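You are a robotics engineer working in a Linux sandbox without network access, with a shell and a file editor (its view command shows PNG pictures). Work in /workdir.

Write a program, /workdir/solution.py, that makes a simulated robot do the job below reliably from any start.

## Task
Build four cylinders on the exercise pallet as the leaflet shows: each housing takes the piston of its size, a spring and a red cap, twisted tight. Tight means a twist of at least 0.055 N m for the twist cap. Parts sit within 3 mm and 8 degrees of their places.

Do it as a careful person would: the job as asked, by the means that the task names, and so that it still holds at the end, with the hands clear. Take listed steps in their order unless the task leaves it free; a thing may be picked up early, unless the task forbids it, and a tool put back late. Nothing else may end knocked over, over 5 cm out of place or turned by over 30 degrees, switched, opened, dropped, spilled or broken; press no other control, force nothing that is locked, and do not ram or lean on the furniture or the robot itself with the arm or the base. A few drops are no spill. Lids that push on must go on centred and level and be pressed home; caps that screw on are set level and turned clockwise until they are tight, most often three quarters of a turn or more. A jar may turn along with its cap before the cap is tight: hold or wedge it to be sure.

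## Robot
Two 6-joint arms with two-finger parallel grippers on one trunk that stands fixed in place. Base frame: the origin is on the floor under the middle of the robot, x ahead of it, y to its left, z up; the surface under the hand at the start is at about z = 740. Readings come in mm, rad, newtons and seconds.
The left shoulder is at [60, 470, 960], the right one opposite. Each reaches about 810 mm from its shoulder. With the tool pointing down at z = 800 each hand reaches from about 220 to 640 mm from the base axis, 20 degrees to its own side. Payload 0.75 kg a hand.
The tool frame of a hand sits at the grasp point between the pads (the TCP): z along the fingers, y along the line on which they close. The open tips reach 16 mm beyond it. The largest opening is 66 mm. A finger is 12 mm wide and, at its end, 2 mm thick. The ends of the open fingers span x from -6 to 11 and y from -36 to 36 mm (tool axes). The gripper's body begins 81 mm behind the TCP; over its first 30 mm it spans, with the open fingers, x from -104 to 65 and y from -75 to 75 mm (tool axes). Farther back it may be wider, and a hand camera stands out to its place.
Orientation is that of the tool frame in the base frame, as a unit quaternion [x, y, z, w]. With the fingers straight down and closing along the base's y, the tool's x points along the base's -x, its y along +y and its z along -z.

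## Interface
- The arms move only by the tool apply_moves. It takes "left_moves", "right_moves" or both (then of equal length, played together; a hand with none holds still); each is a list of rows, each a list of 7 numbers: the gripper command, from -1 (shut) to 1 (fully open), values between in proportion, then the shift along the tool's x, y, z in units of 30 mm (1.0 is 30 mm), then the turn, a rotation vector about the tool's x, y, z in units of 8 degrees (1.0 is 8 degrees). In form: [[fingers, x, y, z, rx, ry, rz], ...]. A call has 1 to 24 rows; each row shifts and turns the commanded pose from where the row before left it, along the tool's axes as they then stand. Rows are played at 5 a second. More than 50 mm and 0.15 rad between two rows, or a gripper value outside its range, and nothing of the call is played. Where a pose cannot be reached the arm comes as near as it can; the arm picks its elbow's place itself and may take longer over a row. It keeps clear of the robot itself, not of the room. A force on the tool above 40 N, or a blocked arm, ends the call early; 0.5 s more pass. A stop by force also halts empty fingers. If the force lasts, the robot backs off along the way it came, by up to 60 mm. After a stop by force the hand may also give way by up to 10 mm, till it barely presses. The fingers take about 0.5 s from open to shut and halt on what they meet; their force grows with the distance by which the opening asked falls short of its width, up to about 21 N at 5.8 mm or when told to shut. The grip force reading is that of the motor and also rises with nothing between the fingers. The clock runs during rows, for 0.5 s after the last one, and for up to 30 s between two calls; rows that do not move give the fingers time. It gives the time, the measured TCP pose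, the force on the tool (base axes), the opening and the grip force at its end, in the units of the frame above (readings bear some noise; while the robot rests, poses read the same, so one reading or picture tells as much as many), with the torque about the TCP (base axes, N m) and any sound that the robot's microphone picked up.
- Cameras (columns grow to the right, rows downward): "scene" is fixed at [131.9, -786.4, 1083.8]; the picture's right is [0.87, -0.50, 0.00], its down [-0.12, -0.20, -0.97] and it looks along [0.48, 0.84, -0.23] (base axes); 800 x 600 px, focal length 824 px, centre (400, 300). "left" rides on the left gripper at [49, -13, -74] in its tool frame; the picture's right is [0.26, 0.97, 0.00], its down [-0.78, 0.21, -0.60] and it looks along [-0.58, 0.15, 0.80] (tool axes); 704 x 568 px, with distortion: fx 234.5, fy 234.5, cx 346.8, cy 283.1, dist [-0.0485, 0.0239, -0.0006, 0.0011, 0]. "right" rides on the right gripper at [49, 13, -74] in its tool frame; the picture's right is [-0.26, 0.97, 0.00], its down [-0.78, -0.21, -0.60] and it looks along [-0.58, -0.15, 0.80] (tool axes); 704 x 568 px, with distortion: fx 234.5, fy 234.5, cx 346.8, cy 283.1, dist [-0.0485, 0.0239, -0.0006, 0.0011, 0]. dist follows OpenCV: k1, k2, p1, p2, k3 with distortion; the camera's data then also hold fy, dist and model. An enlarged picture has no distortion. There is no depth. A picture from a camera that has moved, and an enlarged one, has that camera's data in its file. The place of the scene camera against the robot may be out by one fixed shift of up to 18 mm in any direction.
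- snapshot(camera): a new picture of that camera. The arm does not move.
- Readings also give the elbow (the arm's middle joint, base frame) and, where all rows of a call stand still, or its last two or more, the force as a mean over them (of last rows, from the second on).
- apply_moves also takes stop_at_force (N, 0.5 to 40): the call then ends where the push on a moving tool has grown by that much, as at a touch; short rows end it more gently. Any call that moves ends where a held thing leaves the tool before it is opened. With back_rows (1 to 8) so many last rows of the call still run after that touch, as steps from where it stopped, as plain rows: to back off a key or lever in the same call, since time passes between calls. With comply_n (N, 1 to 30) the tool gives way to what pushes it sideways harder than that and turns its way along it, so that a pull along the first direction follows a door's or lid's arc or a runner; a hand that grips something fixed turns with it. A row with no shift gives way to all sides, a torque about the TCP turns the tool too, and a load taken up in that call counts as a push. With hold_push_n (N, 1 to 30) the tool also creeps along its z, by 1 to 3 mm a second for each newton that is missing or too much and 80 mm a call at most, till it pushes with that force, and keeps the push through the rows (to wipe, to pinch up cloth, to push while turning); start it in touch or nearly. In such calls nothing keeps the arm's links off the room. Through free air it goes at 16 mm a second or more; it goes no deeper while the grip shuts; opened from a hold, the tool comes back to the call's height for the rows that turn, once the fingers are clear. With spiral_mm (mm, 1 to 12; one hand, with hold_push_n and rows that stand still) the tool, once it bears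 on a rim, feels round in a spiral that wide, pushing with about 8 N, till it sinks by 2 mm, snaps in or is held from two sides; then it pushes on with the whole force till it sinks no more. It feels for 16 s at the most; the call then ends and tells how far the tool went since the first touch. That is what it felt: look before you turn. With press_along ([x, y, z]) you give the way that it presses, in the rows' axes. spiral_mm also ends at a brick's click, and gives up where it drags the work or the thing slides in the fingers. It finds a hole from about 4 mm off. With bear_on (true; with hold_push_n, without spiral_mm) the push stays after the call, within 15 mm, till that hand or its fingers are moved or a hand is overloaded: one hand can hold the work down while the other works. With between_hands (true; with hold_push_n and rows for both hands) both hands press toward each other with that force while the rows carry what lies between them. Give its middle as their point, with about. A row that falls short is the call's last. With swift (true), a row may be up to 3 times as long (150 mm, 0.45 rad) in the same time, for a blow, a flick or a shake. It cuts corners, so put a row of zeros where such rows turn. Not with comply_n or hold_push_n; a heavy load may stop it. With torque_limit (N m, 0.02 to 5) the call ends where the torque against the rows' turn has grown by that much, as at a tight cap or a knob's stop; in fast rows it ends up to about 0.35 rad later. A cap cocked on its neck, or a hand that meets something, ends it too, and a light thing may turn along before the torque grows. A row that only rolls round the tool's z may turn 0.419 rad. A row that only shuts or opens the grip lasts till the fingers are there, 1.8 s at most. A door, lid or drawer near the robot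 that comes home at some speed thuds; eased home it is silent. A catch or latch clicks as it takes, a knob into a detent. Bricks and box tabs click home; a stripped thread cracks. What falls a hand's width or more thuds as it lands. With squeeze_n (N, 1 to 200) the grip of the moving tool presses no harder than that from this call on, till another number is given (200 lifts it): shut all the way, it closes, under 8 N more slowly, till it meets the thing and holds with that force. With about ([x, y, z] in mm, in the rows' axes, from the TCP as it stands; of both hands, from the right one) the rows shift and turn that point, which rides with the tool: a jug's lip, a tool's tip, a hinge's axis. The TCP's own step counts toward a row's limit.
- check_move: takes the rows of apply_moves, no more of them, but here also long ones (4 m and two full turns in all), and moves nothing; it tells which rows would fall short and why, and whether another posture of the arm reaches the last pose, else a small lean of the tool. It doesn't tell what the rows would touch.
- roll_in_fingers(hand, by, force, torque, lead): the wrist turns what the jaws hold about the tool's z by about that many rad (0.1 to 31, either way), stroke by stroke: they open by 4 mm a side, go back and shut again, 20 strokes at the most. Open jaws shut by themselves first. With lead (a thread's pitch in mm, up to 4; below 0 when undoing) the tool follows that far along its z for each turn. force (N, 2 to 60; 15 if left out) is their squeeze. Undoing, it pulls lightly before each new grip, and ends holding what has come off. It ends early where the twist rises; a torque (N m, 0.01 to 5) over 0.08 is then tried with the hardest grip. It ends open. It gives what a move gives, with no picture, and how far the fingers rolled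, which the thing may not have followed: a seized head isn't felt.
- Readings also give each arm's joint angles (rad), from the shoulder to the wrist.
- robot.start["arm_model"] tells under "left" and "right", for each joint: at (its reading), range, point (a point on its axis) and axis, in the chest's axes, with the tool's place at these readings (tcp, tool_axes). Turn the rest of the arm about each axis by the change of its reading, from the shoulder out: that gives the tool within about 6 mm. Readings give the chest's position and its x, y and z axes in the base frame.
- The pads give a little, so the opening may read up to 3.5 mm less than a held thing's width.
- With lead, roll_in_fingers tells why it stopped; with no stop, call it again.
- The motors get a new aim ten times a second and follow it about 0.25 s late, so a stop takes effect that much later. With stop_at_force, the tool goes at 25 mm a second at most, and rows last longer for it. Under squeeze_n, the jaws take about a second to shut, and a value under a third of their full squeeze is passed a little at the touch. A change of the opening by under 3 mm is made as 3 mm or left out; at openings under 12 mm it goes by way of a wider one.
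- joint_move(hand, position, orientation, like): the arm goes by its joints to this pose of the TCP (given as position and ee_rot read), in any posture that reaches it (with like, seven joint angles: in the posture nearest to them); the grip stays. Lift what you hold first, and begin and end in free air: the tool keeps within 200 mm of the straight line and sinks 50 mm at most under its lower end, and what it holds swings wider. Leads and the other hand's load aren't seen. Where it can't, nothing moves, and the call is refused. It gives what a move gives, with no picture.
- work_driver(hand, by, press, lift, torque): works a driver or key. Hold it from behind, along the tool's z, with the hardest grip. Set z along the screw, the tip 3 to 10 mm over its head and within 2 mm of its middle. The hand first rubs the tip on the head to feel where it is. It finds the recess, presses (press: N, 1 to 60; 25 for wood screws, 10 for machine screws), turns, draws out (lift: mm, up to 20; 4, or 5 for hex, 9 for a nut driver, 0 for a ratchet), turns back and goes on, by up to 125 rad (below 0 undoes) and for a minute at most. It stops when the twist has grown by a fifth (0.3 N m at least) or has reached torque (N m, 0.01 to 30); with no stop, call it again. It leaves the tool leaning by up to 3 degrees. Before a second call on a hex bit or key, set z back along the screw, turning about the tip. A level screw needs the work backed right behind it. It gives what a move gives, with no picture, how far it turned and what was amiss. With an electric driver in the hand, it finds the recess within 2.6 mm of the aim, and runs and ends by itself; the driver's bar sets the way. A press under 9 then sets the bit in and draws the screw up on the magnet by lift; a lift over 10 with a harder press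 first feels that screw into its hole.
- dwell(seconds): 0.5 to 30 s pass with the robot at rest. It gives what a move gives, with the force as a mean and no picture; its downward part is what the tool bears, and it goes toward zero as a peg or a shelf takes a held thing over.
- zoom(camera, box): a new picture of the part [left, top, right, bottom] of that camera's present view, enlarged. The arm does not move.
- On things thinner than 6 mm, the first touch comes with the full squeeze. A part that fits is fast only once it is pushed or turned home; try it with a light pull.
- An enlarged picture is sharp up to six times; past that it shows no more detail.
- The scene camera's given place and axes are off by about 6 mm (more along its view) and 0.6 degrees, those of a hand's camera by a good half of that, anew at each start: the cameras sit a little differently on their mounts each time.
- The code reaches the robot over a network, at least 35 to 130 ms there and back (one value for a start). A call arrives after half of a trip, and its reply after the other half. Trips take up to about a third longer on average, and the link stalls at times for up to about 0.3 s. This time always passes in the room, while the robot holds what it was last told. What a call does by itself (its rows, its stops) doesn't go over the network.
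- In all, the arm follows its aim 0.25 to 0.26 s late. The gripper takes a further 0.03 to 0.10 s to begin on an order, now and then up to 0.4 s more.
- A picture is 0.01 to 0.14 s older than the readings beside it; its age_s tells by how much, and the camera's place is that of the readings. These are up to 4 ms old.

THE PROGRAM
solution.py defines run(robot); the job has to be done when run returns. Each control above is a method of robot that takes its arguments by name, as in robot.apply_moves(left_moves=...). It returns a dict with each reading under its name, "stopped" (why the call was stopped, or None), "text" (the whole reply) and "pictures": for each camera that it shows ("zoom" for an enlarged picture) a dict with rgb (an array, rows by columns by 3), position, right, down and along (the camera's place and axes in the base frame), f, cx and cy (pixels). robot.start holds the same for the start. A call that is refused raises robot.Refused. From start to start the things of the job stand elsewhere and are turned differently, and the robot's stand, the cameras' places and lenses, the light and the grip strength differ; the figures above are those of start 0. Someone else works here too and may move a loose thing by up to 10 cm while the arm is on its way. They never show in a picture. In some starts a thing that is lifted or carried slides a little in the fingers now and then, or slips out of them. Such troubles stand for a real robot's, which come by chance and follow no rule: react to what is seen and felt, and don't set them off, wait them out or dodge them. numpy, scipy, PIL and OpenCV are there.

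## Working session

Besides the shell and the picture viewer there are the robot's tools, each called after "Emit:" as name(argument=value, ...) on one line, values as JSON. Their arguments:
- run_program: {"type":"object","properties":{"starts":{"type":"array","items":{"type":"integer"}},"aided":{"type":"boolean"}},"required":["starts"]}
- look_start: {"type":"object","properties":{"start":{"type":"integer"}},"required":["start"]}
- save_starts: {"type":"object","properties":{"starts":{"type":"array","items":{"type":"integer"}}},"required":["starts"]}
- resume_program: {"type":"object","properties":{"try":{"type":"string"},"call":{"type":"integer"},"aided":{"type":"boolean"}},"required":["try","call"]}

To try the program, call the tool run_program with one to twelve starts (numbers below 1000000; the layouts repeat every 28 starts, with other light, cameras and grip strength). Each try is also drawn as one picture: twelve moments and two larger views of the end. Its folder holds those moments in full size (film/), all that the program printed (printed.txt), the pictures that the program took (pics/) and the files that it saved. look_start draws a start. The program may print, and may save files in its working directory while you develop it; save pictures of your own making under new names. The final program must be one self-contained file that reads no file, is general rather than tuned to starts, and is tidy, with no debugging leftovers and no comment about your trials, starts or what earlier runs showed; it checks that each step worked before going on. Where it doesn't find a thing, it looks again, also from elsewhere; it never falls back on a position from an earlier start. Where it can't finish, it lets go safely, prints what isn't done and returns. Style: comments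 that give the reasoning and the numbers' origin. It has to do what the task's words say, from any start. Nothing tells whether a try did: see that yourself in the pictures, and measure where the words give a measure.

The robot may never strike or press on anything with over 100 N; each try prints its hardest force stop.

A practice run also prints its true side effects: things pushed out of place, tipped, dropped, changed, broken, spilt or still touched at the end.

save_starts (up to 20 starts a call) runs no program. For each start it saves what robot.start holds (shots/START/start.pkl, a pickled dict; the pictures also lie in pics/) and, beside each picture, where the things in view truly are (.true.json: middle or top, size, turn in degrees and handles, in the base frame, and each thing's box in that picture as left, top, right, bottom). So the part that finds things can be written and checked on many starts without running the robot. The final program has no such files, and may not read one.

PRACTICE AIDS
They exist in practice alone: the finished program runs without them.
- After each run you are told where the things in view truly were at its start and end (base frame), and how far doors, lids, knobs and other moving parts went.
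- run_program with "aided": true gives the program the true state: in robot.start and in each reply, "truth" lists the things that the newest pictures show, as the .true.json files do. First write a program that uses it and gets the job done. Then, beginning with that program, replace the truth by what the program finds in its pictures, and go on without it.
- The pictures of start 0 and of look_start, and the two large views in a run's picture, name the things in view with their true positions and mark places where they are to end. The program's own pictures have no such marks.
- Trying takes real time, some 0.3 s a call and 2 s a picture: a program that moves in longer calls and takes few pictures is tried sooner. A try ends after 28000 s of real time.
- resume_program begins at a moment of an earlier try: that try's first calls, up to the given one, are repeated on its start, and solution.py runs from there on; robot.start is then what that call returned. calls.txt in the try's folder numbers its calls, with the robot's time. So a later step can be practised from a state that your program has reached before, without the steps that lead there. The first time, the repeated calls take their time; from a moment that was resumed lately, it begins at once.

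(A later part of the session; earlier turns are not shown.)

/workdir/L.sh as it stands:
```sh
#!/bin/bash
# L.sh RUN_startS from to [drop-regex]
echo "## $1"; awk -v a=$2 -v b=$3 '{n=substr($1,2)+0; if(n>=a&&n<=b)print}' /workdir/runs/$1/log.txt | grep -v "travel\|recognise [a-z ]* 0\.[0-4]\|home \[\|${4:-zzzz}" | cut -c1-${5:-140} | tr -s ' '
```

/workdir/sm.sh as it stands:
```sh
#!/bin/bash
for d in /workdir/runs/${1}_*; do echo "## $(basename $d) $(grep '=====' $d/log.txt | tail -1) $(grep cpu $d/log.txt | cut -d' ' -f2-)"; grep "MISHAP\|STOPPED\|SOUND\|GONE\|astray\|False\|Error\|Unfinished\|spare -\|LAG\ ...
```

Emit:
run_program(starts=[252,254,255,256,258,259,264,266,271,274,275,277], aided=true)

```text
start 252: the program ran to its end; ended at 1062 s after 752 calls; force stops 0; side effects: none; picture: runs/054_start252/film.png
truly, at the start (base frame, mm): narrow housing middle [678.0, 380.0, 757.0], turned -113.0 degrees; narrow piston middle [486.0, 362.0, 760.0], turned -126.0 degrees; piston spring middle [691.0, -351.0, 747.0], turned -92.0 degrees; wide housing middle [556.0, 338.0, 760.0], turned -47.0 degrees; wide piston middle [480.0, 419.0, 760.0], turned 178.0 degrees; piston spring middle [562.0, -361.0, 756.0], turned 169.0 degrees; wide housing middle [634.0, 450.0, 758.0], turned -96.0 degrees; wide piston middle [469.0, 323.0, 760.0], turned 77.0 degrees; piston spring middle [407.0, -256.0, 748.0], turned -173.0 degrees; wide housing middle [525.0, 189.0, 760.0], turned -11.0 degrees; wide piston middle [656.0, 317.0, 760.0], turned -78.0 degrees; piston spring middle [513.0, -224.0, 756.0], turned 100.0 degrees; twist cap middle [611.0, -140.0, 762.0], turned -89.0 degrees; twist cap middle [611.0, -210.0, 762.0],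 turned -64.0 degrees; twist cap middle [612.0, -279.0, 762.0], turned -39.0 degrees; twist cap middle [613.0, -349.0, 762.0], turned -14.0 degrees
truly, at the end (base frame, mm): narrow housing middle [576.0, 69.0, 801.0], turned -174.0 degrees; wide housing middle [575.0, 0.0, 801.0], turned -156.0 degrees; wide housing middle [465.0, 2.0, 801.0], turned 151.0 degrees; wide housing middle [465.0, 69.0, 801.0], turned -44.0 degrees; wide piston middle [465.0, 2.0, 804.0], turned -136.0 degrees; twist cap middle [576.0, 69.0, 814.0], turned -106.0 degrees; twist cap middle [575.0, 0.0, 814.0], turned -59.0 degrees; twist cap middle [465.0, 69.0, 814.0], turned -46.0 degrees; twist cap middle [465.0, 2.0, 814.0], turned -29.0 degrees; hose plug middle [498.0, -422.0, 746.0], turned -90.0 degrees; housing board middle [565.0, 300.0, 744.0], turned -90.0 degrees; cap board middle [567.0, -244.0, 753.0], turned -89.0 degrees; air hose middle [601.0, -440.0, 743.0]; hose plug middle [498.0, 593.0, 746.0], turned -90.0 degrees; air hose middle [601.0, 510.0, 743.0]; exercise pallet middle [521.0, 35.0, 772.0], turned -90.0 degrees
The far left cylinder is built; its cap took 0.08 N m.
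The far right cylinder is built; its cap took 0.06 N m.
The near left cylinder is built; its cap took 0.09 N m.
The near right cylinder is built; its cap took 0.15 N m.
DONE
calls 752 real 1682

start 254: the program ran to its end; ended at 1134 s after 789 calls; force stops 1, the hardest at 40 N; side effects: none; picture: runs/054_start254/film.png
truly, at the start (base frame, mm): narrow housing middle [467.0, 232.0, 760.0], turned -71.0 degrees; narrow piston middle [621.0, 329.0, 760.0], turned 71.0 degrees; piston spring middle [646.0, -358.0, 756.0], turned -17.0 degrees; wide housing middle [645.0, 200.0, 760.0], turned 97.0 degrees; piston spring middle [476.0, -188.0, 756.0], turned -70.0 degrees; wide housing middle [452.0, 307.0, 757.0], turned 48.0 degrees; wide piston middle [589.0, 133.0, 747.0], turned 16.0 degrees; piston spring middle [495.0, -289.0, 756.0], turned -100.0 degrees; wide housing middle [671.0, 272.0, 759.0], turned -4.0 degrees; wide piston middle [621.0, 276.0, 760.0], turned -168.0 degrees; piston spring middle [457.0, -351.0, 756.0], turned -36.0 degrees; twist cap middle [599.0, -134.0, 762.0], turned -91.0 degrees; twist cap middle [598.0, -204.0, 762.0], turned -66.0 degrees; twist cap middle [597.0, -274.0, 762.0], turned -41.0 degrees; twist cap middle [595.0, -343.0, 762.0], turned -16.0 degrees; exercise pallet middle [520.0, 35.0, 772.0], turned -90.0 degrees
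truly, at the end (base frame, mm): narrow housing middle [577.0, 68.0, 801.0], turned 37.0 degrees; narrow piston middle [576.0, 68.0, 804.0], turned 53.0 degrees; piston spring middle [465.0, 2.0, 804.0], turned -13.0 degrees; wide housing middle [575.0, 0.0, 801.0], turned 67.0 degrees; wide piston middle [464.0, 1.0, 804.0], turned 152.0 degrees; wide housing middle [465.0, 69.0, 801.0], turned 153.0 degrees; wide housing middle [463.0, 1.0, 801.0], turned -84.0 degrees; wide piston middle [466.0, 69.0, 804.0], turned 148.0 degrees; twist cap middle [577.0, 68.0, 814.0], turned -105.0 degrees; twist cap middle [575.0, 0.0, 814.0], turned -46.0 degrees; twist cap middle [465.0, 69.0, 814.0], turned -93.0 degrees; twist cap middle [463.0, 1.0, 814.0], turned -55.0 degrees; hose plug middle [498.0, -422.0, 746.0], turned -90.0 degrees; hose plug middle [498.0, -458.0, 746.0], turned 90.0 degrees; hose plug middle [498.0, -487.0, 746.0], turned -90.0 degrees; hose plug middle [498.0, 492.0, 746.0], turned 90.0 degrees
The far left cylinder is built; its cap took 0.07 N m.
The far right cylinder is built; its cap took 0.09 N m.
The near left cylinder is built; its cap took 0.08 N m.
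The near right cylinder is built; its cap took 0.13 N m.
DONE
calls 789 real 1842

start 255: the program ran to its end; ended at 1207 s after 791 calls; force stops 0; side effects: none; picture: runs/054_start255/film.png
truly, at the start (base frame, mm): narrow housing middle [456.0, 254.0, 758.0], turned 127.0 degrees; narrow piston middle [639.0, 257.0, 760.0], turned -16.0 degrees; piston spring middle [673.0, -90.0, 748.0], turned 0.0 degrees; wide housing middle [601.0, 170.0, 760.0], turned -77.0 degrees; wide piston middle [438.0, 315.0, 747.0], turned 39.0 degrees; piston spring middle [558.0, -171.0, 756.0], turned -122.0 degrees; wide housing middle [483.0, 424.0, 760.0], turned -31.0 degrees; wide piston middle [587.0, 469.0, 748.0], turned -35.0 degrees; piston spring middle [427.0, -280.0, 748.0], turned -157.0 degrees; wide housing middle [604.0, 324.0, 760.0], turned 118.0 degrees; wide piston middle [566.0, 253.0, 760.0], turned -173.0 degrees; piston spring middle [472.0, -233.0, 756.0], turned -53.0 degrees; twist cap middle [610.0, -126.0, 762.0], turned -90.0 degrees; twist cap middle [610.0, -195.0, 762.0], turned -65.0 degrees; twist cap middle [610.0, -265.0, 762.0], turned -40.0 degrees; twist cap middle [610.0, -334.0, 762.0], turned -15.0 degrees
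truly, at the end (base frame, mm): narrow housing middle [577.0, 68.0, 801.0], turned -120.0 degrees; wide housing middle [575.0, 0.0, 801.0], turned -156.0 degrees; piston spring middle [576.0, 68.0, 804.0], turned -85.0 degrees; wide housing middle [465.0, 2.0, 801.0], turned -133.0 degrees; wide piston middle [465.0, 2.0, 804.0], turned 61.0 degrees; wide housing middle [465.0, 69.0, 801.0], turned 72.0 degrees; wide piston middle [466.0, 69.0, 804.0], turned 149.0 degrees; twist cap middle [577.0, 68.0, 814.0], turned -130.0 degrees; twist cap middle [575.0, 0.0, 814.0], turned 179.0 degrees; twist cap middle [465.0, 69.0, 814.0], turned -47.0 degrees; twist cap middle [465.0, 2.0, 814.0], turned -51.0 degrees; hose plug middle [498.0, -422.0, 746.0], turned -90.0 degrees; hose plug middle [498.0, 492.0, 746.0], turned 90.0 degrees; housing board middle [565.0, 300.0, 744.0], turned -90.0 degrees; cap board middle [565.0, -230.0, 753.0], turned -90.0 degrees; hose plug middle [498.0, 528.0, 746.0], turned -90.0 degrees
The far left cylinder is built; its cap took 0.07 N m.
The far right cylinder is built; its cap took 0.06 N m.
The near left cylinder is built; its cap took 0.08 N m.
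The near right cylinder is built; its cap took 0.09 N m.
DONE
calls 791 real 1825

start 256: the program ran to its end; ended at 1349 s after 981 calls; force stops 0; side effects: none; picture: runs/054_start256/film.png
truly, at the start (base frame, mm): narrow housing middle [455.0, 279.0, 758.0], turned 122.0 degrees; narrow piston middle [508.0, 368.0, 760.0], turned -172.0 degrees; piston spring middle [498.0, -116.0, 756.0], turned 151.0 degrees; wide housing middle [628.0, 250.0, 760.0], turned 34.0 degrees; wide piston middle [530.0, 221.0, 760.0], turned -94.0 degrees; piston spring middle [495.0, -155.0, 756.0], turned 178.0 degrees; wide housing middle [459.0, 399.0, 758.0], turned -102.0 degrees; wide piston middle [571.0, 471.0, 747.0], turned -4.0 degrees; piston spring middle [434.0, -257.0, 748.0], turned -125.0 degrees; wide housing middle [609.0, 361.0, 760.0], turned 136.0 degrees; wide piston middle [663.0, 329.0, 760.0], turned -113.0 degrees; piston spring middle [504.0, -228.0, 756.0], turned 165.0 degrees; twist cap middle [610.0, -126.0, 762.0], turned -90.0 degrees; twist cap middle [610.0, -195.0, 762.0], turned -65.0 degrees; twist cap middle [610.0, -265.0, 762.0], turned -40.0 degrees; twist cap middle [610.0, -335.0, 762.0], turned -15.0 degrees
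truly, at the end (base frame, mm): narrow housing middle [575.0, 69.0, 801.0], turned -128.0 degrees; narrow piston middle [575.0, 69.0, 804.0], turned -168.0 degrees; wide housing middle [576.0, 0.0, 801.0], turned -65.0 degrees; wide piston middle [576.0, -1.0, 804.0], turned 152.0 degrees; piston spring middle [575.0, 68.0, 804.0], turned -146.0 degrees; wide housing middle [464.0, 68.0, 801.0], turned 0.0 degrees; wide piston middle [463.0, 0.0, 804.0], turned 61.0 degrees; wide housing middle [464.0, 0.0, 801.0], turned 76.0 degrees; wide piston middle [465.0, 68.0, 804.0], turned -163.0 degrees; piston spring middle [462.0, 0.0, 804.0], turned 168.0 degrees; twist cap middle [576.0, 0.0, 814.0], turned 105.0 degrees; twist cap middle [575.0, 69.0, 814.0], turned -72.0 degrees; twist cap middle [464.0, 68.0, 814.0], turned -44.0 degrees; twist cap middle [464.0, 0.0, 814.0], turned -21.0 degrees; hose plug middle [498.0, -422.0, 746.0], turned -90.0 degrees; hose plug middle [498.0, -458.0, 746.0], turned 90.0 degrees
The far left cylinder is built; its cap took 0.07 N m.
The far right cylinder is built; its cap took 0.09 N m.
The near left cylinder is built; its cap took 0.14 N m.
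The near right cylinder is built; its cap took 0.08 N m.
DONE
calls 981 real 2042

start 258: the program ran to its end; ended at 1202 s after 812 calls; force stops 0; side effects: none; picture: runs/054_start258/film.png
truly, at the start (base frame, mm): narrow housing middle [534.0, 274.0, 760.0], turned 76.0 degrees; narrow piston middle [458.0, 213.0, 746.0], turned -53.0 degrees; piston spring middle [666.0, -68.0, 747.0], turned -6.0 degrees; wide housing middle [549.0, 426.0, 760.0], turned 33.0 degrees; wide piston middle [456.0, 439.0, 755.0], turned -18.0 degrees; piston spring middle [663.0, -251.0, 756.0], turned 169.0 degrees; wide housing middle [632.0, 377.0, 760.0], turned 165.0 degrees; wide piston middle [597.0, 237.0, 760.0], turned 100.0 degrees; piston spring middle [442.0, -214.0, 747.0], turned 92.0 degrees; wide housing middle [640.0, 307.0, 760.0], turned -4.0 degrees; wide piston middle [483.0, 398.0, 760.0], turned 158.0 degrees; piston spring middle [448.0, -287.0, 747.0], turned 92.0 degrees; twist cap middle [610.0, -126.0, 762.0], turned -90.0 degrees; twist cap middle [610.0, -195.0, 762.0], turned -65.0 degrees; twist cap middle [610.0, -265.0, 762.0], turned -40.0 degrees; twist cap middle [610.0, -334.0, 762.0], turned -15.0 degrees
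truly, at the end (base frame, mm): narrow housing middle [575.0, 68.0, 801.0], turned 15.0 degrees; wide housing middle [574.0, 0.0, 801.0], turned -147.0 degrees; wide piston middle [464.0, 2.0, 804.0], turned -133.0 degrees; piston spring middle [464.0, 2.0, 804.0], turned 151.0 degrees; wide housing middle [464.0, 2.0, 801.0], turned 96.0 degrees; wide housing middle [465.0, 71.0, 801.0], turned -52.0 degrees; twist cap middle [575.0, 68.0, 814.0], turned -137.0 degrees; twist cap middle [574.0, 0.0, 814.0], turned 173.0 degrees; twist cap middle [465.0, 71.0, 814.0], turned -92.0 degrees; twist cap middle [464.0, 2.0, 814.0], turned -62.0 degrees; hose plug middle [498.0, -422.0, 746.0], turned -90.0 degrees; hose plug middle [498.0, 492.0, 746.0], turned 90.0 degrees; housing board middle [574.0, 319.0, 744.0], turned -87.0 degrees; cap board middle [564.0, -230.0, 753.0], turned -90.0 degrees; hose plug middle [498.0, 528.0, 746.0], turned -90.0 degrees; hose plug middle [498.0, 557.0, 746.0], turned 90.0 degrees
The far left cylinder is built; its cap took 0.08 N m.
The far right cylinder is built; its cap took 0.08 N m.
The near left cylinder is built; its cap took 0.11 N m.
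The near right cylinder is built; its cap took 0.10 N m.
DONE
calls 812 real 1853

start 259: the program ran to its end; ended at 1135 s after 747 calls; force stops 0; side effects: none; picture: runs/054_start259/film.png
truly, at the start (base frame, mm): narrow housing middle [466.0, 450.0, 758.0], turned 1.0 degrees; narrow piston middle [691.0, 281.0, 746.0], turned 90.0 degrees; piston spring middle [565.0, -287.0, 756.0], turned 83.0 degrees; wide housing middle [637.0, 196.0, 760.0], turned 174.0 degrees; wide piston middle [602.0, 262.0, 760.0], turned -33.0 degrees; piston spring middle [495.0, -167.0, 756.0], turned -9.0 degrees; wide housing middle [619.0, 349.0, 760.0], turned -70.0 degrees; wide piston middle [435.0, 383.0, 747.0], turned -94.0 degrees; piston spring middle [518.0, -255.0, 756.0], turned 90.0 degrees; wide housing middle [457.0, 201.0, 759.0], turned 91.0 degrees; wide piston middle [476.0, 264.0, 760.0], turned 27.0 degrees; piston spring middle [465.0, -315.0, 747.0], turned -105.0 degrees; twist cap middle [624.0, -135.0, 762.0], turned -89.0 degrees; twist cap middle [625.0, -205.0, 762.0], turned -64.0 degrees; twist cap middle [626.0, -274.0, 762.0], turned -39.0 degrees; twist cap middle [628.0, -344.0, 762.0], turned -14.0 degrees
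truly, at the end (base frame, mm): narrow housing middle [575.0, 69.0, 801.0], turned -155.0 degrees; piston spring middle [465.0, 3.0, 804.0], turned 95.0 degrees; wide housing middle [575.0, 0.0, 801.0], turned 102.0 degrees; wide piston middle [465.0, 70.0, 804.0], turned -89.0 degrees; piston spring middle [575.0, 68.0, 804.0], turned -11.0 degrees; wide housing middle [463.0, 2.0, 801.0], turned -141.0 degrees; wide piston middle [464.0, 2.0, 804.0], turned 111.0 degrees; wide housing middle [466.0, 69.0, 801.0], turned -168.0 degrees; twist cap middle [466.0, 69.0, 814.0], turned -147.0 degrees; twist cap middle [575.0, 0.0, 814.0], turned -143.0 degrees; twist cap middle [575.0, 69.0, 814.0], turned -48.0 degrees; twist cap middle [463.0, 2.0, 814.0], turned -50.0 degrees; hose plug middle [498.0, -422.0, 746.0], turned -90.0 degrees; housing board middle [565.0, 300.0, 744.0], turned -90.0 degrees; cap board middle [581.0, -240.0, 753.0], turned -89.0 degrees; air hose middle [601.0, -440.0, 743.0]
The far left cylinder is built; its cap took 0.13 N m.
The far right cylinder is built; its cap took 0.10 N m.
The near left cylinder is built; its cap took 0.09 N m.
The near right cylinder is built; its cap took 0.13 N m.
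DONE
calls 747 real 1804

start 264: the program ran to its end; ended at 1154 s after 783 calls; force stops 0; side effects: none; picture: runs/054_start264/film.png
truly, at the start (base frame, mm): narrow housing middle [471.0, 285.0, 760.0], turned 147.0 degrees; narrow piston middle [677.0, 161.0, 746.0], turned 117.0 degrees; piston spring middle [670.0, -173.0, 756.0], turned -35.0 degrees; wide housing middle [638.0, 411.0, 760.0], turned 146.0 degrees; wide piston middle [477.0, 227.0, 760.0], turned 90.0 degrees; piston spring middle [562.0, -393.0, 747.0], turned 1.0 degrees; wide housing middle [544.0, 395.0, 760.0], turned -60.0 degrees; wide piston middle [469.0, 377.0, 760.0], turned -80.0 degrees; piston spring middle [456.0, -226.0, 748.0], turned -31.0 degrees; wide housing middle [579.0, 259.0, 760.0], turned 131.0 degrees; wide piston middle [623.0, 315.0, 760.0], turned -92.0 degrees; piston spring middle [530.0, -214.0, 756.0], turned -113.0 degrees; twist cap middle [617.0, -134.0, 762.0], turned -91.0 degrees; twist cap middle [615.0, -204.0, 762.0], turned -66.0 degrees; twist cap middle [614.0, -273.0, 762.0], turned -41.0 degrees; twist cap middle [612.0, -343.0, 762.0], turned -16.0 degrees
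truly, at the end (base frame, mm): narrow housing middle [575.0, 69.0, 801.0], turned -134.0 degrees; narrow piston middle [575.0, 69.0, 804.0], turned -113.0 degrees; wide housing middle [574.0, 1.0, 801.0], turned 25.0 degrees; wide piston middle [575.0, 1.0, 804.0], turned 158.0 degrees; wide housing middle [464.0, 2.0, 801.0], turned -137.0 degrees; wide piston middle [465.0, 69.0, 804.0], turned -143.0 degrees; wide housing middle [465.0, 69.0, 801.0], turned 80.0 degrees; wide piston middle [464.0, 1.0, 804.0], turned -171.0 degrees; twist cap middle [575.0, 69.0, 814.0], turned -150.0 degrees; twist cap middle [574.0, 1.0, 814.0], turned -61.0 degrees; twist cap middle [465.0, 69.0, 814.0], turned -61.0 degrees; twist cap middle [464.0, 2.0, 814.0], turned -74.0 degrees; hose plug middle [498.0, -422.0, 746.0], turned -90.0 degrees; hose plug middle [498.0, -458.0, 746.0], turned 90.0 degrees; housing board middle [555.0, 283.0, 744.0], turned -94.0 degrees; hose plug middle [498.0, 492.0, 746.0], turned 90.0 degrees
The far left cylinder is built; its cap took 0.11 N m.
The far right cylinder is built; its cap took 0.07 N m.
The near left cylinder is built; its cap took 0.07 N m.
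The near right cylinder is built; its cap took 0.10 N m.
DONE
calls 783 real 1890

start 266: the program ran to its end; ended at 1130 s after 816 calls; force stops 0; side effects: none; picture: runs/054_start266/film.png
truly, at the start (base frame, mm): narrow housing middle [454.0, 283.0, 758.0], turned -128.0 degrees; narrow piston middle [479.0, 352.0, 760.0], turned -155.0 degrees; piston spring middle [536.0, -167.0, 756.0], turned 127.0 degrees; wide housing middle [480.0, 410.0, 760.0], turned -139.0 degrees; wide piston middle [699.0, 332.0, 747.0], turned -109.0 degrees; piston spring middle [656.0, -375.0, 756.0], turned 88.0 degrees; wide housing middle [557.0, 407.0, 760.0], turned -28.0 degrees; wide piston middle [611.0, 212.0, 760.0], turned -62.0 degrees; piston spring middle [492.0, -226.0, 756.0], turned 18.0 degrees; wide housing middle [606.0, 307.0, 760.0], turned 104.0 degrees; wide piston middle [641.0, 422.0, 760.0], turned -168.0 degrees; piston spring middle [462.0, -308.0, 756.0], turned -162.0 degrees; twist cap middle [606.0, -143.0, 762.0], turned -90.0 degrees; twist cap middle [606.0, -213.0, 762.0], turned -65.0 degrees; twist cap middle [606.0, -283.0, 762.0], turned -40.0 degrees; twist cap middle [606.0, -352.0, 762.0], turned -15.0 degrees
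truly, at the end (base frame, mm): narrow housing middle [576.0, 68.0, 801.0], turned -14.0 degrees; wide housing middle [575.0, 0.0, 801.0], turned -59.0 degrees; wide housing middle [465.0, 0.0, 801.0], turned -95.0 degrees; wide housing middle [465.0, 68.0, 801.0], turned 71.0 degrees; wide piston middle [465.0, 0.0, 804.0], turned 121.0 degrees; twist cap middle [575.0, 0.0, 814.0], turned -71.0 degrees; twist cap middle [465.0, 68.0, 814.0], turned -44.0 degrees; twist cap middle [465.0, 0.0, 814.0], turned -59.0 degrees; hose plug middle [498.0, -422.0, 746.0], turned -90.0 degrees; hose plug middle [498.0, -458.0, 746.0], turned 90.0 degrees; hose plug middle [498.0, -487.0, 746.0], turned -90.0 degrees; hose plug middle [498.0, 492.0, 746.0], turned 90.0 degrees; cap board middle [562.0, -246.0, 753.0], turned -90.0 degrees; housing board middle [567.0, 309.0, 744.0], turned -92.0 degrees; hose plug middle [498.0, 528.0, 746.0], turned -90.0 degrees; hose plug middle [498.0, 557.0, 746.0], turned 90.0 degrees
The far left cylinder is built; its cap took 0.09 N m.
The far right cylinder is built; its cap took 0.06 N m.
The near left cylinder is built; its cap took 0.09 N m.
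The near right cylinder is built; its cap took 0.10 N m.
DONE
calls 816 real 1811

start 271: the program ran to its end; ended at 355 s after 229 calls; force stops 0; side effects: none; picture: runs/054_start271/film.png
truly, at the start (base frame, mm): narrow housing middle [677.0, 424.0, 758.0], turned 78.0 degrees; narrow piston middle [575.0, 334.0, 760.0], turned 157.0 degrees; piston spring middle [537.0, -163.0, 756.0], turned -171.0 degrees; wide housing middle [471.0, 260.0, 760.0], turned 130.0 degrees; wide piston middle [611.0, 395.0, 760.0], turned 62.0 degrees; piston spring middle [525.0, -195.0, 756.0], turned -90.0 degrees; wide housing middle [578.0, 451.0, 758.0], turned -103.0 degrees; wide piston middle [646.0, 131.0, 747.0], turned -164.0 degrees; piston spring middle [431.0, -230.0, 748.0], turned 154.0 degrees; wide housing middle [624.0, 339.0, 760.0], turned -79.0 degrees; wide piston middle [472.0, 200.0, 760.0], turned -71.0 degrees; piston spring middle [492.0, -283.0, 756.0], turned 82.0 degrees; twist cap middle [610.0, -126.0, 762.0], turned -90.0 degrees; twist cap middle [610.0, -195.0, 762.0], turned -65.0 degrees; twist cap middle [610.0, -265.0, 762.0], turned -40.0 degrees; twist cap middle [610.0, -334.0, 762.0], turned -15.0 degrees
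truly, at the end (base frame, mm): narrow housing middle [575.0, 69.0, 801.0], turned 42.0 degrees; narrow piston middle [578.0, 68.0, 810.0], turned 167.0 degrees; wide housing middle [576.0, 1.0, 801.0], turned -111.0 degrees; wide piston middle [611.0, 395.0, 760.0], turned 62.0 degrees; piston spring middle [525.0, -195.0, 756.0], turned -90.0 degrees; wide housing middle [465.0, 1.0, 801.0], turned 118.0 degrees; wide piston middle [646.0, 131.0, 747.0], turned -164.0 degrees; wide housing middle [465.0, 68.0, 801.0], turned -111.0 degrees; wide piston middle [472.0, 200.0, 760.0], turned -71.0 degrees; piston spring middle [492.0, -283.0, 756.0], turned 82.0 degrees; twist cap middle [610.0, -126.0, 762.0], turned -90.0 degrees; twist cap middle [610.0, -195.0, 762.0], turned -65.0 degrees; twist cap middle [610.0, -265.0, 762.0], turned -40.0 degrees; twist cap middle [610.0, -334.0, 762.0], turned -15.0 degrees; exercise pallet middle [520.0, 35.0, 772.0], turned -90.0 degrees; pallet fixture middle [520.0, 35.0, 755.0], turned -90.0 degrees
line 449, in carry_out
    raise Unfinished(f"the {LEAFLET[pocket][step].name} would not go into the {pocket} pocket")
g_calibration.Unfinished: the brass piston would not go into the far left pocket

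calls 229 real 598

start 274: the program ran to its end; ended at 1110 s after 806 calls; force stops 0; side effects: none; picture: runs/054_start274/film.png
truly, at the start (base frame, mm): narrow housing middle [543.0, 267.0, 760.0], turned -53.0 degrees; narrow piston middle [662.0, 263.0, 760.0], turned 38.0 degrees; piston spring middle [520.0, -157.0, 756.0], turned 7.0 degrees; wide housing middle [481.0, 198.0, 760.0], turned 168.0 degrees; wide piston middle [696.0, 191.0, 747.0], turned -104.0 degrees; piston spring middle [551.0, -303.0, 756.0], turned 2.0 degrees; wide housing middle [580.0, 387.0, 760.0], turned 136.0 degrees; wide piston middle [625.0, 260.0, 760.0], turned 22.0 degrees; piston spring middle [511.0, -276.0, 756.0], turned 132.0 degrees; wide housing middle [469.0, 377.0, 760.0], turned 53.0 degrees; wide piston middle [484.0, 326.0, 760.0], turned 90.0 degrees; piston spring middle [403.0, -237.0, 748.0], turned -34.0 degrees; twist cap middle [613.0, -126.0, 762.0], turned -88.0 degrees; twist cap middle [616.0, -196.0, 762.0], turned -63.0 degrees; twist cap middle [619.0, -266.0, 762.0], turned -38.0 degrees; twist cap middle [622.0, -335.0, 762.0], turned -13.0 degrees
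truly, at the end (base frame, mm): narrow housing middle [575.0, 69.0, 801.0], turned -116.0 degrees; narrow piston middle [575.0, 69.0, 804.0], turned -7.0 degrees; piston spring middle [574.0, 69.0, 804.0], turned 32.0 degrees; wide housing middle [575.0, 0.0, 801.0], turned -132.0 degrees; wide piston middle [466.0, 2.0, 804.0], turned 109.0 degrees; piston spring middle [467.0, 71.0, 804.0], turned 44.0 degrees; wide housing middle [465.0, 2.0, 801.0], turned 100.0 degrees; wide piston middle [466.0, 70.0, 804.0], turned -33.0 degrees; piston spring middle [574.0, 0.0, 804.0], turned 79.0 degrees; wide housing middle [466.0, 69.0, 801.0], turned 1.0 degrees; piston spring middle [466.0, 3.0, 804.0], turned -13.0 degrees; twist cap middle [575.0, 69.0, 814.0], turned -97.0 degrees; twist cap middle [575.0, 0.0, 814.0], turned -96.0 degrees; twist cap middle [466.0, 69.0, 814.0], turned -51.0 degrees; twist cap middle [466.0, 4.0, 820.0], turned 98.0 degrees; exercise pallet middle [521.0, 35.0, 772.0], turned -90.0 degrees
stop
calls 806 real 1834

start 275: the program ran to its end; ended at 1186 s after 842 calls; force stops 0; side effects: none; picture: runs/054_start275/film.png
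truly, at the start (base frame, mm): narrow housing middle [546.0, 386.0, 760.0], turned -140.0 degrees; piston spring middle [531.0, -138.0, 756.0], turned 134.0 degrees; wide housing middle [615.0, 407.0, 760.0], turned -127.0 degrees; wide piston middle [676.0, 330.0, 755.0], turned -132.0 degrees; piston spring middle [539.0, -245.0, 756.0], turned 10.0 degrees; wide housing middle [454.0, 367.0, 758.0], turned -90.0 degrees; wide piston middle [517.0, 186.0, 760.0], turned -85.0 degrees; piston spring middle [395.0, -330.0, 748.0], turned 47.0 degrees; wide housing middle [455.0, 434.0, 758.0], turned 70.0 degrees; wide piston middle [489.0, 292.0, 760.0], turned -169.0 degrees; piston spring middle [481.0, -216.0, 756.0], turned 107.0 degrees; twist cap middle [610.0, -126.0, 762.0], turned -90.0 degrees; twist cap middle [610.0, -195.0, 762.0], turned -65.0 degrees; twist cap middle [610.0, -265.0, 762.0], turned -40.0 degrees; twist cap middle [610.0, -335.0, 762.0], turned -15.0 degrees; exercise pallet middle [520.0, 35.0, 772.0], turned -90.0 degrees
truly, at the end (base frame, mm): narrow housing middle [577.0, 68.0, 801.0], turned 126.0 degrees; wide housing middle [576.0, 0.0, 801.0], turned 77.0 degrees; wide piston middle [464.0, 2.0, 804.0], turned 133.0 degrees; piston spring middle [466.0, 70.0, 804.0], turned 16.0 degrees; wide housing middle [466.0, 70.0, 801.0], turned 10.0 degrees; piston spring middle [463.0, 1.0, 804.0], turned -2.0 degrees; wide housing middle [463.0, 2.0, 801.0], turned 120.0 degrees; wide piston middle [466.0, 70.0, 804.0], turned 138.0 degrees; twist cap middle [576.0, 0.0, 814.0], turned -124.0 degrees; twist cap middle [466.0, 70.0, 814.0], turned -91.0 degrees; twist cap middle [463.0, 2.0, 814.0], turned -56.0 degrees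; hose plug middle [498.0, -422.0, 746.0], turned -90.0 degrees; hose plug middle [498.0, -458.0, 746.0], turned 90.0 degrees; hose plug middle [498.0, -487.0, 746.0], turned -90.0 degrees; hose plug middle [498.0, 492.0, 746.0], turned 90.0 degrees; housing board middle [565.0, 300.0, 744.0], turned -90.0 degrees
The far left cylinder is built; its cap took 0.10 N m.
Not sure: the far right cap is on and was turned, but not felt to be tight.
The near left cylinder is built; its cap took 0.10 N m.
The near right cylinder is built; its cap took 0.13 N m.
DONE
calls 842 real 1987

start 277: the program ran to its end; ended at 286 s after 185 calls; force stops 0; side effects: none; picture: runs/054_start277/film.png
truly, at the start (base frame, mm): narrow housing middle [523.0, 283.0, 760.0], turned 7.0 degrees; narrow piston middle [688.0, 176.0, 746.0], turned -89.0 degrees; piston spring middle [493.0, -126.0, 756.0], turned -25.0 degrees; wide housing middle [610.0, 195.0, 760.0], turned -50.0 degrees; wide piston middle [487.0, 336.0, 760.0], turned -61.0 degrees; piston spring middle [476.0, -367.0, 756.0], turned 32.0 degrees; wide housing middle [476.0, 415.0, 760.0], turned 81.0 degrees; wide piston middle [654.0, 357.0, 760.0], turned -85.0 degrees; piston spring middle [460.0, -237.0, 756.0], turned 49.0 degrees; wide housing middle [610.0, 265.0, 760.0], turned 30.0 degrees; wide piston middle [493.0, 194.0, 760.0], turned 73.0 degrees; piston spring middle [522.0, -218.0, 756.0], turned -160.0 degrees; twist cap middle [603.0, -133.0, 762.0], turned -92.0 degrees; twist cap middle [601.0, -202.0, 762.0], turned -67.0 degrees; twist cap middle [599.0, -272.0, 762.0], turned -42.0 degrees; twist cap middle [597.0, -341.0, 762.0], turned -17.0 degrees
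truly, at the end (base frame, mm): narrow housing middle [576.0, 68.0, 801.0], turned -46.0 degrees; narrow piston middle [688.0, 176.0, 746.0], turned -89.0 degrees; piston spring middle [493.0, -126.0, 756.0], turned -25.0 degrees; wide housing middle [610.0, 195.0, 760.0], turned -50.0 degrees; wide piston middle [487.0, 336.0, 760.0], turned -61.0 degrees; piston spring middle [476.0, -367.0, 756.0], turned 32.0 degrees; wide housing middle [476.0, 415.0, 760.0], turned 81.0 degrees; wide piston middle [654.0, 357.0, 760.0], turned -85.0 degrees; piston spring middle [460.0, -237.0, 756.0], turned 49.0 degrees; wide housing middle [610.0, 265.0, 760.0], turned 30.0 degrees; wide piston middle [493.0, 194.0, 760.0], turned 73.0 degrees; piston spring middle [522.0, -218.0, 756.0], turned -160.0 degrees; twist cap middle [603.0, -133.0, 762.0], turned -92.0 degrees; twist cap middle [601.0, -202.0, 762.0], turned -67.0 degrees; twist cap middle [599.0, -272.0, 762.0], turned -42.0 degrees; twist cap middle [597.0, -341.0, 762.0], turned -17.0 degrees
(kind), pocket)
              ~~~~~~~~~^^^^^^
  File "/workdir/src/i_job.py", line 158, in seek
    raise Unfinished(f"no {kind.name} was found")
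g_calibration.Unfinished: no yellow housing was found

calls 185 real 519
```

```bash
cd /workdir; ./sm.sh 054 110 8 | grep -v "^$"; for d in runs/054_*; do echo -n "${d: -3} "; awk '/=====/{printf " |"} /TRUE/{r=$NF; if(r!=p)printf " %s",r; p=r}' $d/log.txt | sed 's/\( |\)\+/ |/g'; echo; done
```

```text
## 054_start252 #751 ===== end t 1058 real 1678 cpu 104.90
#160 MISHAP the brass piston is not where it was
#306   set down 0.79 tilt 0.09
#410   down [ 3.3  0.6 26.3] spare -2.54 tilt [-8.5  0.4]
#453   set down 0.31 tilt 7.22
#518   set down 0.57 tilt 1.93
8.33 3|6.12 3|9.10 3|14.59 3|
## 054_start254 #788 ===== end t 1129 real 1839 cpu 100.87
#188   set down -0.29 tilt 109.68
#211   set down 0.08 tilt 7.20
#287   set down 0.52 tilt 2.08
#332   set down 0.03 tilt 0.85
#424   down [ 3.2 -0.5 26.1] spare -2.28 tilt [-8.1  0.5]
#437   down [ 3.5 -0.1 26.2] spare -2.38 tilt [-8.3  0.3]
#450   down [ 2.8 -0.1 25.4] spare -1.60 tilt [-8.4  0. ]
#523   set down 0.53 tilt 2.00
6.81 3|9.22 3|8.47 3|12.85 3|
## 054_start255 #790 ===== end t 1203 real 1823 cpu 105.17
#194   set down -0.60 tilt 5.52
#286   set down 0.28 tilt 94.33
#308   set down -0.07 tilt 11.84
#364   set down 0.42 tilt 0.79
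#512   set down 0.96 tilt 1.23
#596  seated? red cap False 0.81 [ 0.  -1.6  0.6] tilt 4.08
#598  seated? red cap False 0.86 [ 0.5 -1.2  0.7] tilt 3.61
#599  astray 0.85 [ 0.5 -1.2 22.4] tilt 3.68
7.35 3|6.19 5|7.63 3|9.45 3|
## 054_start256 #980 ===== end t 1344 real 2040 cpu 115.59
#102   down [ 1.  -0.7  3.7] spare -0.80 tilt [ 8.9 -0.1]
#116   down [ 0.5 -0.1  4. ] spare -1.07 tilt [10.8  0. ]
#203   down [-0.2 -0.2 25.1] spare -6.08 tilt [ 3.7 -0.1]
#220   down [ 3.3  0.8 24.5] spare -5.52 tilt [ 3.2 -0.1]
#238 LAG left 15.57 0.02
#269 LAG left 20.90 0.04
#316   set down 1.30 tilt 102.69
#338   set down 0.32 tilt 14.14
7.14 3|9.19 4|13.55 3|8.10 3|
## 054_start258 #811 ===== end t 1198 real 1851 cpu 121.04
#241   set down -0.52 tilt 11.10
#342   set down 0.91 tilt 1.63
#387   set down -0.74 tilt 6.24
#436   set down -0.27 tilt 11.83
#462   down [ 2.8  0.  25.9] spare -2.08 tilt [-8.2  0.3]
#508   set down 0.18 tilt 72.59
#585   set down 1.04 tilt 1.10
7.92 3|7.99 3|10.73 3|10.00 3|
## 054_start259 #746 ===== end t 1130 real 1801 cpu 104.29
#160 MISHAP the brass piston is not where it was
#180   set down -0.03 tilt 103.16
#202   set down 2.36 tilt 7.27
#309   set down 0.28 tilt 3.37
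#357   set down 0.35 tilt 0.27
#439   set down -0.32 tilt 7.73
#515   set down 0.26 tilt 1.84
12.57 3|10.21 3|8.88 3|13.41 3|
## 054_start264 #782 ===== end t 1149 real 1886 cpu 106.54
#162 MISHAP the hand did not get to the brass piston
#185   set down 0.31 tilt 103.51
#206   set down 0.41 tilt 5.61
#338   set down -0.20 tilt 0.71
#496   set down 0.07 tilt 2.20
#581  seated? red cap False 0.77 [ 0.  -0.4  1.4] tilt 3.84
#583  seated? red cap False 0.83 [ 0.4 -0.1  1.2] tilt 3.41
#584  astray 0.83 [ 0.4 -0.1 22.9] tilt 3.32
10.59 3|7.22 3|6.55 3|10.35 3|
## 054_start266 #815 ===== end t 1126 real 1809 cpu 106.33
#98   down [1.2 0.  3.4] spare -0.41 tilt [ 6.8 -0.4]
#170 MISHAP the brass piston is not where it was
#248   set down 0.58 tilt 102.51
#271   set down 0.32 tilt 3.71
#360   set down -0.19 tilt 0.69
#512   set down 0.58 tilt 0.57
#594   down [ 2.   1.1 24.9] spare -0.25 tilt [ 1.3 -0.4]
#610  seated? red cap False 0.77 [ 0.2 -0.3  1.1] tilt 3.80
9.23 3|6.42 5|8.83 3|9.64 3|
## 054_start271 #149 ===== 1 far left t 226 real 414 cpu 71.73
#178  seated? brass piston False 0.39 [ 4.3 -0.1  6.6] tilt 0.00
#181  seated? brass piston False 0.41 [ 4.4 -0.3  6.3] tilt 0.00
#182  astray 0.74 [-1.4  0.5  9.9] tilt 17.03
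#182 MISHAP no way to grasp the brass piston
    raise Unfinished(f"the {LEAFLET[pocket][step].name} would not go into the {pocket} pocket")
g_calibration.Unfinished: the brass piston would not go into the far left pocket
## 054_start274 #635 ===== 3 near right t 884 real 1481 cpu 115.60
#245   set down 1.27 tilt 102.84
#268   set down -0.47 tilt 4.71
#322   set down -0.11 tilt 0.87
#464   set down 0.42 tilt 1.55
#647 STOPPED stopped in row 9 (right hand): the held thing left the tool; the commanded pose is now the measur
#647 MISHAP stopped in row 9 (right hand): the held thing left the tool; the commanded pose is now the measure
#667 STOPPED stopped in row 4 (right hand): the held thing left the tool; the commanded pose is now the measur
#667 MISHAP stopped in row 4 (right hand): the held thing left the tool; the commanded pose is now the measure
10.97 3|7.13 3|10.02 3|
## 054_start275 #841 ===== end t 1181 real 1984 cpu 119.34
#154 MISHAP the brass piston is not where it was
#175   set down 0.56 tilt 109.65
#199   set down 0.11 tilt 6.97
#334   set down 0.21 tilt 0.36
#480 STOPPED stopped in row 13 (right hand): the held thing left the tool; the commanded pose is now the measu
#480 MISHAP stopped in row 13 (right hand): the held thing left the tool; the commanded pose is now the measur
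#499   set down 0.85 tilt 0.66
#731  seated? red cap False 0.82 [0.5 1.4 1.5] tilt 4.58
9.93 3|3.59 6|9.82 3|13.12 3|
## 054_start277 #66 ===== 0 far right t 101 real 186 cpu 52.99
    raise Unfinished(f"no {kind.name} was found")
g_calibration.Unfinished: no yellow housing was found
252  | 113 111 68 | 142 98 97 | 44 0 359 | 225 226 181 180 |
254  | 263 218 | 287 288 290 292 246 247 246 | 156 162 114 115 114 | 73 28 29 |
255  | 35 350 351 | 15 20 335 | 286 241 | 126 127 82 81 82 |
256  | 101 102 56 57 | 341 340 219 214 174 170 169 | 343 342 5 7 1 359 358 317 316 317 | 295 294 308 263 |
258  | 253 209 207 | 6 320 321 | 6 5 322 321 320 | 246 202 201 202 |
259  | 153 152 151 107 106 | 159 160 116 115 | 65 66 26 21 | 136 92 91 |
264  | 30 29 344 345 344 | 307 308 307 317 319 274 275 274 | 264 265 264 219 | 108 109 110 107 62 63 |
266  | 312 267 | 40 42 43 40 37 35 34 33 349 | 284 290 244 245 | 80 36 |
271  |
274  | 64 19 | 81 38 36 | 353 308 | 229 30 29 30 14 15 336 359 358
275  | 202 157 | 202 203 158 159 158 | 303 305 304 259 | 214 217 207 224 221 229 184 |
277  |
```

```bash
cd /workdir && ./L.sh 054_start274 635 806 "lower\|TRUE" 150; ./L.sh 054_start271 149 182 zzz 150; grep -B6 -A4 STOPPED runs/054_start254/log.txt | cut -c1-200
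```

```text
## 054_start274
#635 seated? red cap True 0.81 [1.1 0.4 0.1] tilt 0.33
#635 ===== 3 near right t 884 real 1481
#638 recognise red cap 0.83 [ 631.9 -335. 762. ] tilt 0.68 low 757.85 tint 1.00
#638 grasp right cost 0.10 lean 20.00 pitch 20.00 way [ 0.5 0.3 -1. ] span 40 open 56
#640 watch red cap 0.88 moved [-0.2 0.4 0.4] tilt 0.23 low 758.38
#644 watch red cap 0.86 moved [-0. 0.3 0.2] tilt 0.38 low 758.56
#645 shut miss [-1.8 -0.3 0.7] w 38.00
#647 STOPPED stopped in row 9 (right hand): the held thing left the tool; the commanded pose is now the measured one
#647 MISHAP stopped in row 9 (right hand): the held thing left the tool; the commanded pose is now the measured one
#652 recognise red cap 0.83 [ 594.1 -211.3 752.3] tilt 0.80 low 748.10 tint 1.00
#655 recognise red cap 0.79 [ 594.3 -210.9 751.7] tilt 1.30 low 747.39 tint 1.00
#655 grasp right cost 0.13 lean 20.00 pitch 20.00 way [ 0.5 0.4 -1. ] span 40 open 56
#657 watch red cap 0.88 moved [-0.6 -0.2 0.9] tilt 0.34 low 748.49
#661 watch red cap 0.86 moved [0.1 0.4 0.1] tilt 0.44 low 748.59
#662 shut miss [-0.7 -1.6 -0.1] w 38.20
#665 held 0.75 slid [-1.5 0.1 -0.6] swung 0.78 pitch 20.06 w 38.20 y 0.16
#666 housing 0.57 [1.6 0.3 0.4] n 172
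#667 STOPPED stopped in row 4 (right hand): the held thing left the tool; the commanded pose is now the measured one
#667 MISHAP stopped in row 4 (right hand): the held thing left the tool; the commanded pose is now the measured one
#674 recognise red cap 0.86 [391.1 -74.1 742. ] tilt 4.76 low 736.77 tint 1.00
#677 recognise red cap 0.79 [391.2 -74. 741.8] tilt 4.12 low 736.69 tint 1.00
#677 grasp left cost 7.53 lean 20.00 pitch 20.00 way [ 0.5 -0.4 -1. ] span 40 open 56
#680 watch red cap 0.67 moved [-0.7 -0.1 -2.1] tilt 0.15 low 735.58
#684 watch red cap 0.57 moved [ 0.3 -0.4 0.2] tilt 0.68 low 735.61
#685 shut miss [1.6 0.6 0.2] w 38.80
#688 held 0.40 slid [-0.7 0.5 -2.9] swung 5.46 pitch 23.75 w 38.80 y 0.15
#689 housing 0.22 [ 3.6 -1.4 -0.8] n 39
#696 held 0.45 slid [-0.6 0.4 -3.3] swung 4.90 pitch 24.00 w 38.80 y 0.14
#696 down [ 0.5 -0.1 22.9] spare 1.79 tilt [2. 0.]
#700 seated? red cap False 0.62 [ 1. -1.1 0.9] tilt 5.15
#702 seated? red cap False 0.66 [ 1. -1.2 1.2] tilt 5.41
#703 astray 0.67 [ 1. -1.2 23. ] tilt 5.31
#703 grasp right cost 0.35 lean 25.31 pitch 20.00 way [ 0.2 0.6 -1. ] span 40 open 56
#706 watch red cap 0.68 moved [0.3 0.5 0.3] tilt 5.29 low 810.76
#709 watch red cap 0.58 moved [-0.1 0.1 -0.1] tilt 5.88 low 810.49
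#710 shut miss [-0.3 -0.1 -0.7] w 38.40
#713 held 0.38 slid [-1.5 -0.2 -0.2] swung 1.34 pitch 20.77 w 38.40 y -0.19
#714 housing 0.47 [ 2.5 1.5 -1.8] n 115
#723 held 0.37 slid [-1.4 -0.2 -0.3] swung 1.40 pitch 20.88 w 38.40 y -0.19
#723 down [ 2.8 0.4 25. ] spare -0.34 tilt [ 1.9 -0.1]
#726 held 0.38 slid [-1.4 -0.3 -0.3] swung 1.52 pitch 20.94 w 38.40 y -0.21
#727 housing 0.43 [ 3.4 3.9 -5. ] n 82
#736 held 0.37 slid [-1.4 -0.2 -0.3] swung 1.48 pitch 20.95 w 38.40 y -0.18
#736 down [ 1.6 0.2 23.1] spare 1.60 tilt [1.4 0.1]
#740 seated? red cap False 0.60 [1.1 1.7 1.1] tilt 4.60
#742 seated? red cap False 0.68 [1.3 1.8 1.4] tilt 4.75
#743 astray 0.66 [ 1.3 1.8 23.3] tilt 4.76
#743 grasp left cost 0.50 lean 24.76 pitch 20.00 way [ 0.5 -0.3 -1. ] span 40 open 56
#746 watch red cap 0.65 moved [-0.4 -0.5 -0.5] tilt 4.70 low 810.44
#749 watch red cap 0.61 moved [0.2 0.2 0.1] tilt 4.93 low 810.45
#750 shut miss [-1.6 0.3 0.9] w 38.20
#753 held 0.53 slid [-3.7 0.2 0.2] swung 4.55 pitch 15.22 w 38.20 y 0.11
#754 housing 0.39 [ 1.6 -0. -1.1] n 136
#764 held 0.56 slid [ 0.2 -0. -0.3] swung 0.24 pitch 15.45 w 38.20 y 0.06
#764 down [ 1.2 0.5 23.2] spare 1.50 tilt [ 2.1 -0.1]
#768 seated? red cap False 0.62 [ 0.4 -0.5 1. ] tilt 5.30
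#770 seated? red cap False 0.67 [ 0.9 -0.9 1.2] tilt 5.32
#771 astray 0.66 [ 0.7 -0.2 22.9] tilt 5.44
#771 grasp right cost 0.71 lean 24.86 pitch 20.00 way [ 0.2 0.6 -1. ] span 40 open 56
#774 watch red cap 0.67 moved [0.1 0.1 0.6] tilt 5.10 low 811.00
#778 watch red cap 0.57 moved [-0. 0.3 0.2] tilt 5.09 low 811.24
#779 shut miss [ 0.4 -0.5 -0.7] w 38.50
#782 held 0.36 slid [-0.9 0.2 -0.4] swung 2.34 pitch 20.37 w 38.50 y -0.01
#783 housing 0.47 [ 1.6 1.6 -0.3] n 120
#793 held 0.33 slid [-0.2 0.8 -2. ] swung 3.89 pitch 21.75 w 38.50 y 0.49
#793 down [ 2.1 0.6 23.8] spare 0.87 tilt [ 2. -0.1]
#797 seated? red cap False 0.56 [1.5 2.4 1.3] tilt 4.89
#799 seated? red cap False 0.67 [1.7 2.4 1.4] tilt 5.42
#800 astray 0.67 [ 1.8 2.4 23.3] tilt 5.39
#800 grasp left cost 0.59 lean 25.39 pitch 20.00 way [ 0.5 -0.3 -1. ] span 40 open 56
#803 watch red cap 0.65 moved [-0.1 0.2 -0.3] tilt 5.17 low 810.49
#806 zoom 219 rows 0 time 383.70
#806 apply_moves 555 rows 3268 time 1263.11
#806 snapshot 32 rows 0 time 53.25
#806 cpu 115.60
## 054_start271
#149 seated? green housing True 0.77 [ 0.2 -0.2 0.7] tilt 0.21
#149 ===== 1 far left t 226 real 414
#152 recognise brass piston 0.82 [573.3 338.2 764.6] tilt 0.73 low 752.30 tint 1.00
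#152 grasp left cost 1.48 lean 30.00 pitch 30.00 way [ 0.6 0. -1. ] span 8.50 open 24.50
#154 watch brass piston 0.79 moved [ 0.4 0.6 -3.5] tilt 1.50 low 748.69
#158 watch brass piston 0.72 moved [-0.1 -0.5 -0.8] tilt 1.50 low 747.94
#159 shut miss [ 0.1 -0.2 1.2] w 7.40
#162 held 0.73 slid [-0.7 -0.2 0.4] swung 1.35 pitch 28.90 w 7.40 y -0.25
#163 housing 0.75 [-0.5 0.1 0.5] n 315
#165 lower [-3.6 0.2 25.6] push 0.00
#166 lower [-3.5 0.2 25.1] push 1.50
#167 lower [-3. 0.2 24.2] push 2.60
#168 lower [-1.3 0.2 23.9] push 2.61
#169 lower [-0.1 0.1 20.9] push -0.10
#170 lower [ 0. 0.1 19.7] push 0.70
#171 lower [ 0.7 0.3 17.5] push 0.49
#172 lower [ 0.9 0.3 17.5] push 1.49
#173 lower [ 0.8 0. 16.9] push 1.89
#174 held 0.67 slid [0. 0. 0.] swung 0.00 pitch 28.90 w 7.40 y -0.25
#174 down [ 0.8 0. 16.9] spare 2.07 tilt [ 4. -0.4]
#177 housing 0.76 [-0.8 0.1 0.6] n 393
#178 seated? brass piston False 0.39 [ 4.3 -0.1 6.6] tilt 0.00
#180 housing 0.77 [-0.6 -0.1 0.4] n 394
#181 seated? brass piston False 0.41 [ 4.4 -0.3 6.3] tilt 0.00
#182 astray 0.74 [-1.4 0.5 9.9] tilt 17.03
#182 MISHAP no way to grasp the brass piston
#642   twist right lean 45.00 drift [-0.5 -1.3 -1.5] F 25.90 [ 6.6  1.7  3.4 13.3]
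#643   travel right [570.  -12.7 844.4] lift 0.05 rows 18 q [ 0.6  0.9  1.   0.7  0.6 -1. ]
#645       TRUE housing[576  -1] t0 z[789 814] cap[576  -1] t0 z[810 818] yaw 95 REL 246
#645  seated? red cap True 0.80 [-0.7 -1.8 -0.5] tilt 0.44
#647     home [-0.3 -0.5 -0. ]
#652   twist right lean 45.00 drift [-1.3 -2.4 -3.4] F 21.70 [17.7 12.5  7.5 -7.4]
#653 STOPPED stopped in row 1 (right hand): the force on the tool passed its limit at 40 N (the readings are from after the stop); the commanded pose is now the measured one
#653 MISHAP stopped in row 1 (right hand): the force on the tool passed its limit at 40 N (the readings are from after the stop); the commanded pose is now the measured one
#655   travel right [569.6 -13.7 844. ] lift 0.05 rows 17 q [ 0.6  0.9  0.9  0.5  0.7 -0.9]
#657       TRUE housing[576   1] t0 z[789 814] cap[576   1] t0 z[810 818] yaw 86 REL 246
#657  seated? red cap True 0.84 [-1.3 -0.  -0.5] tilt 0.31
```

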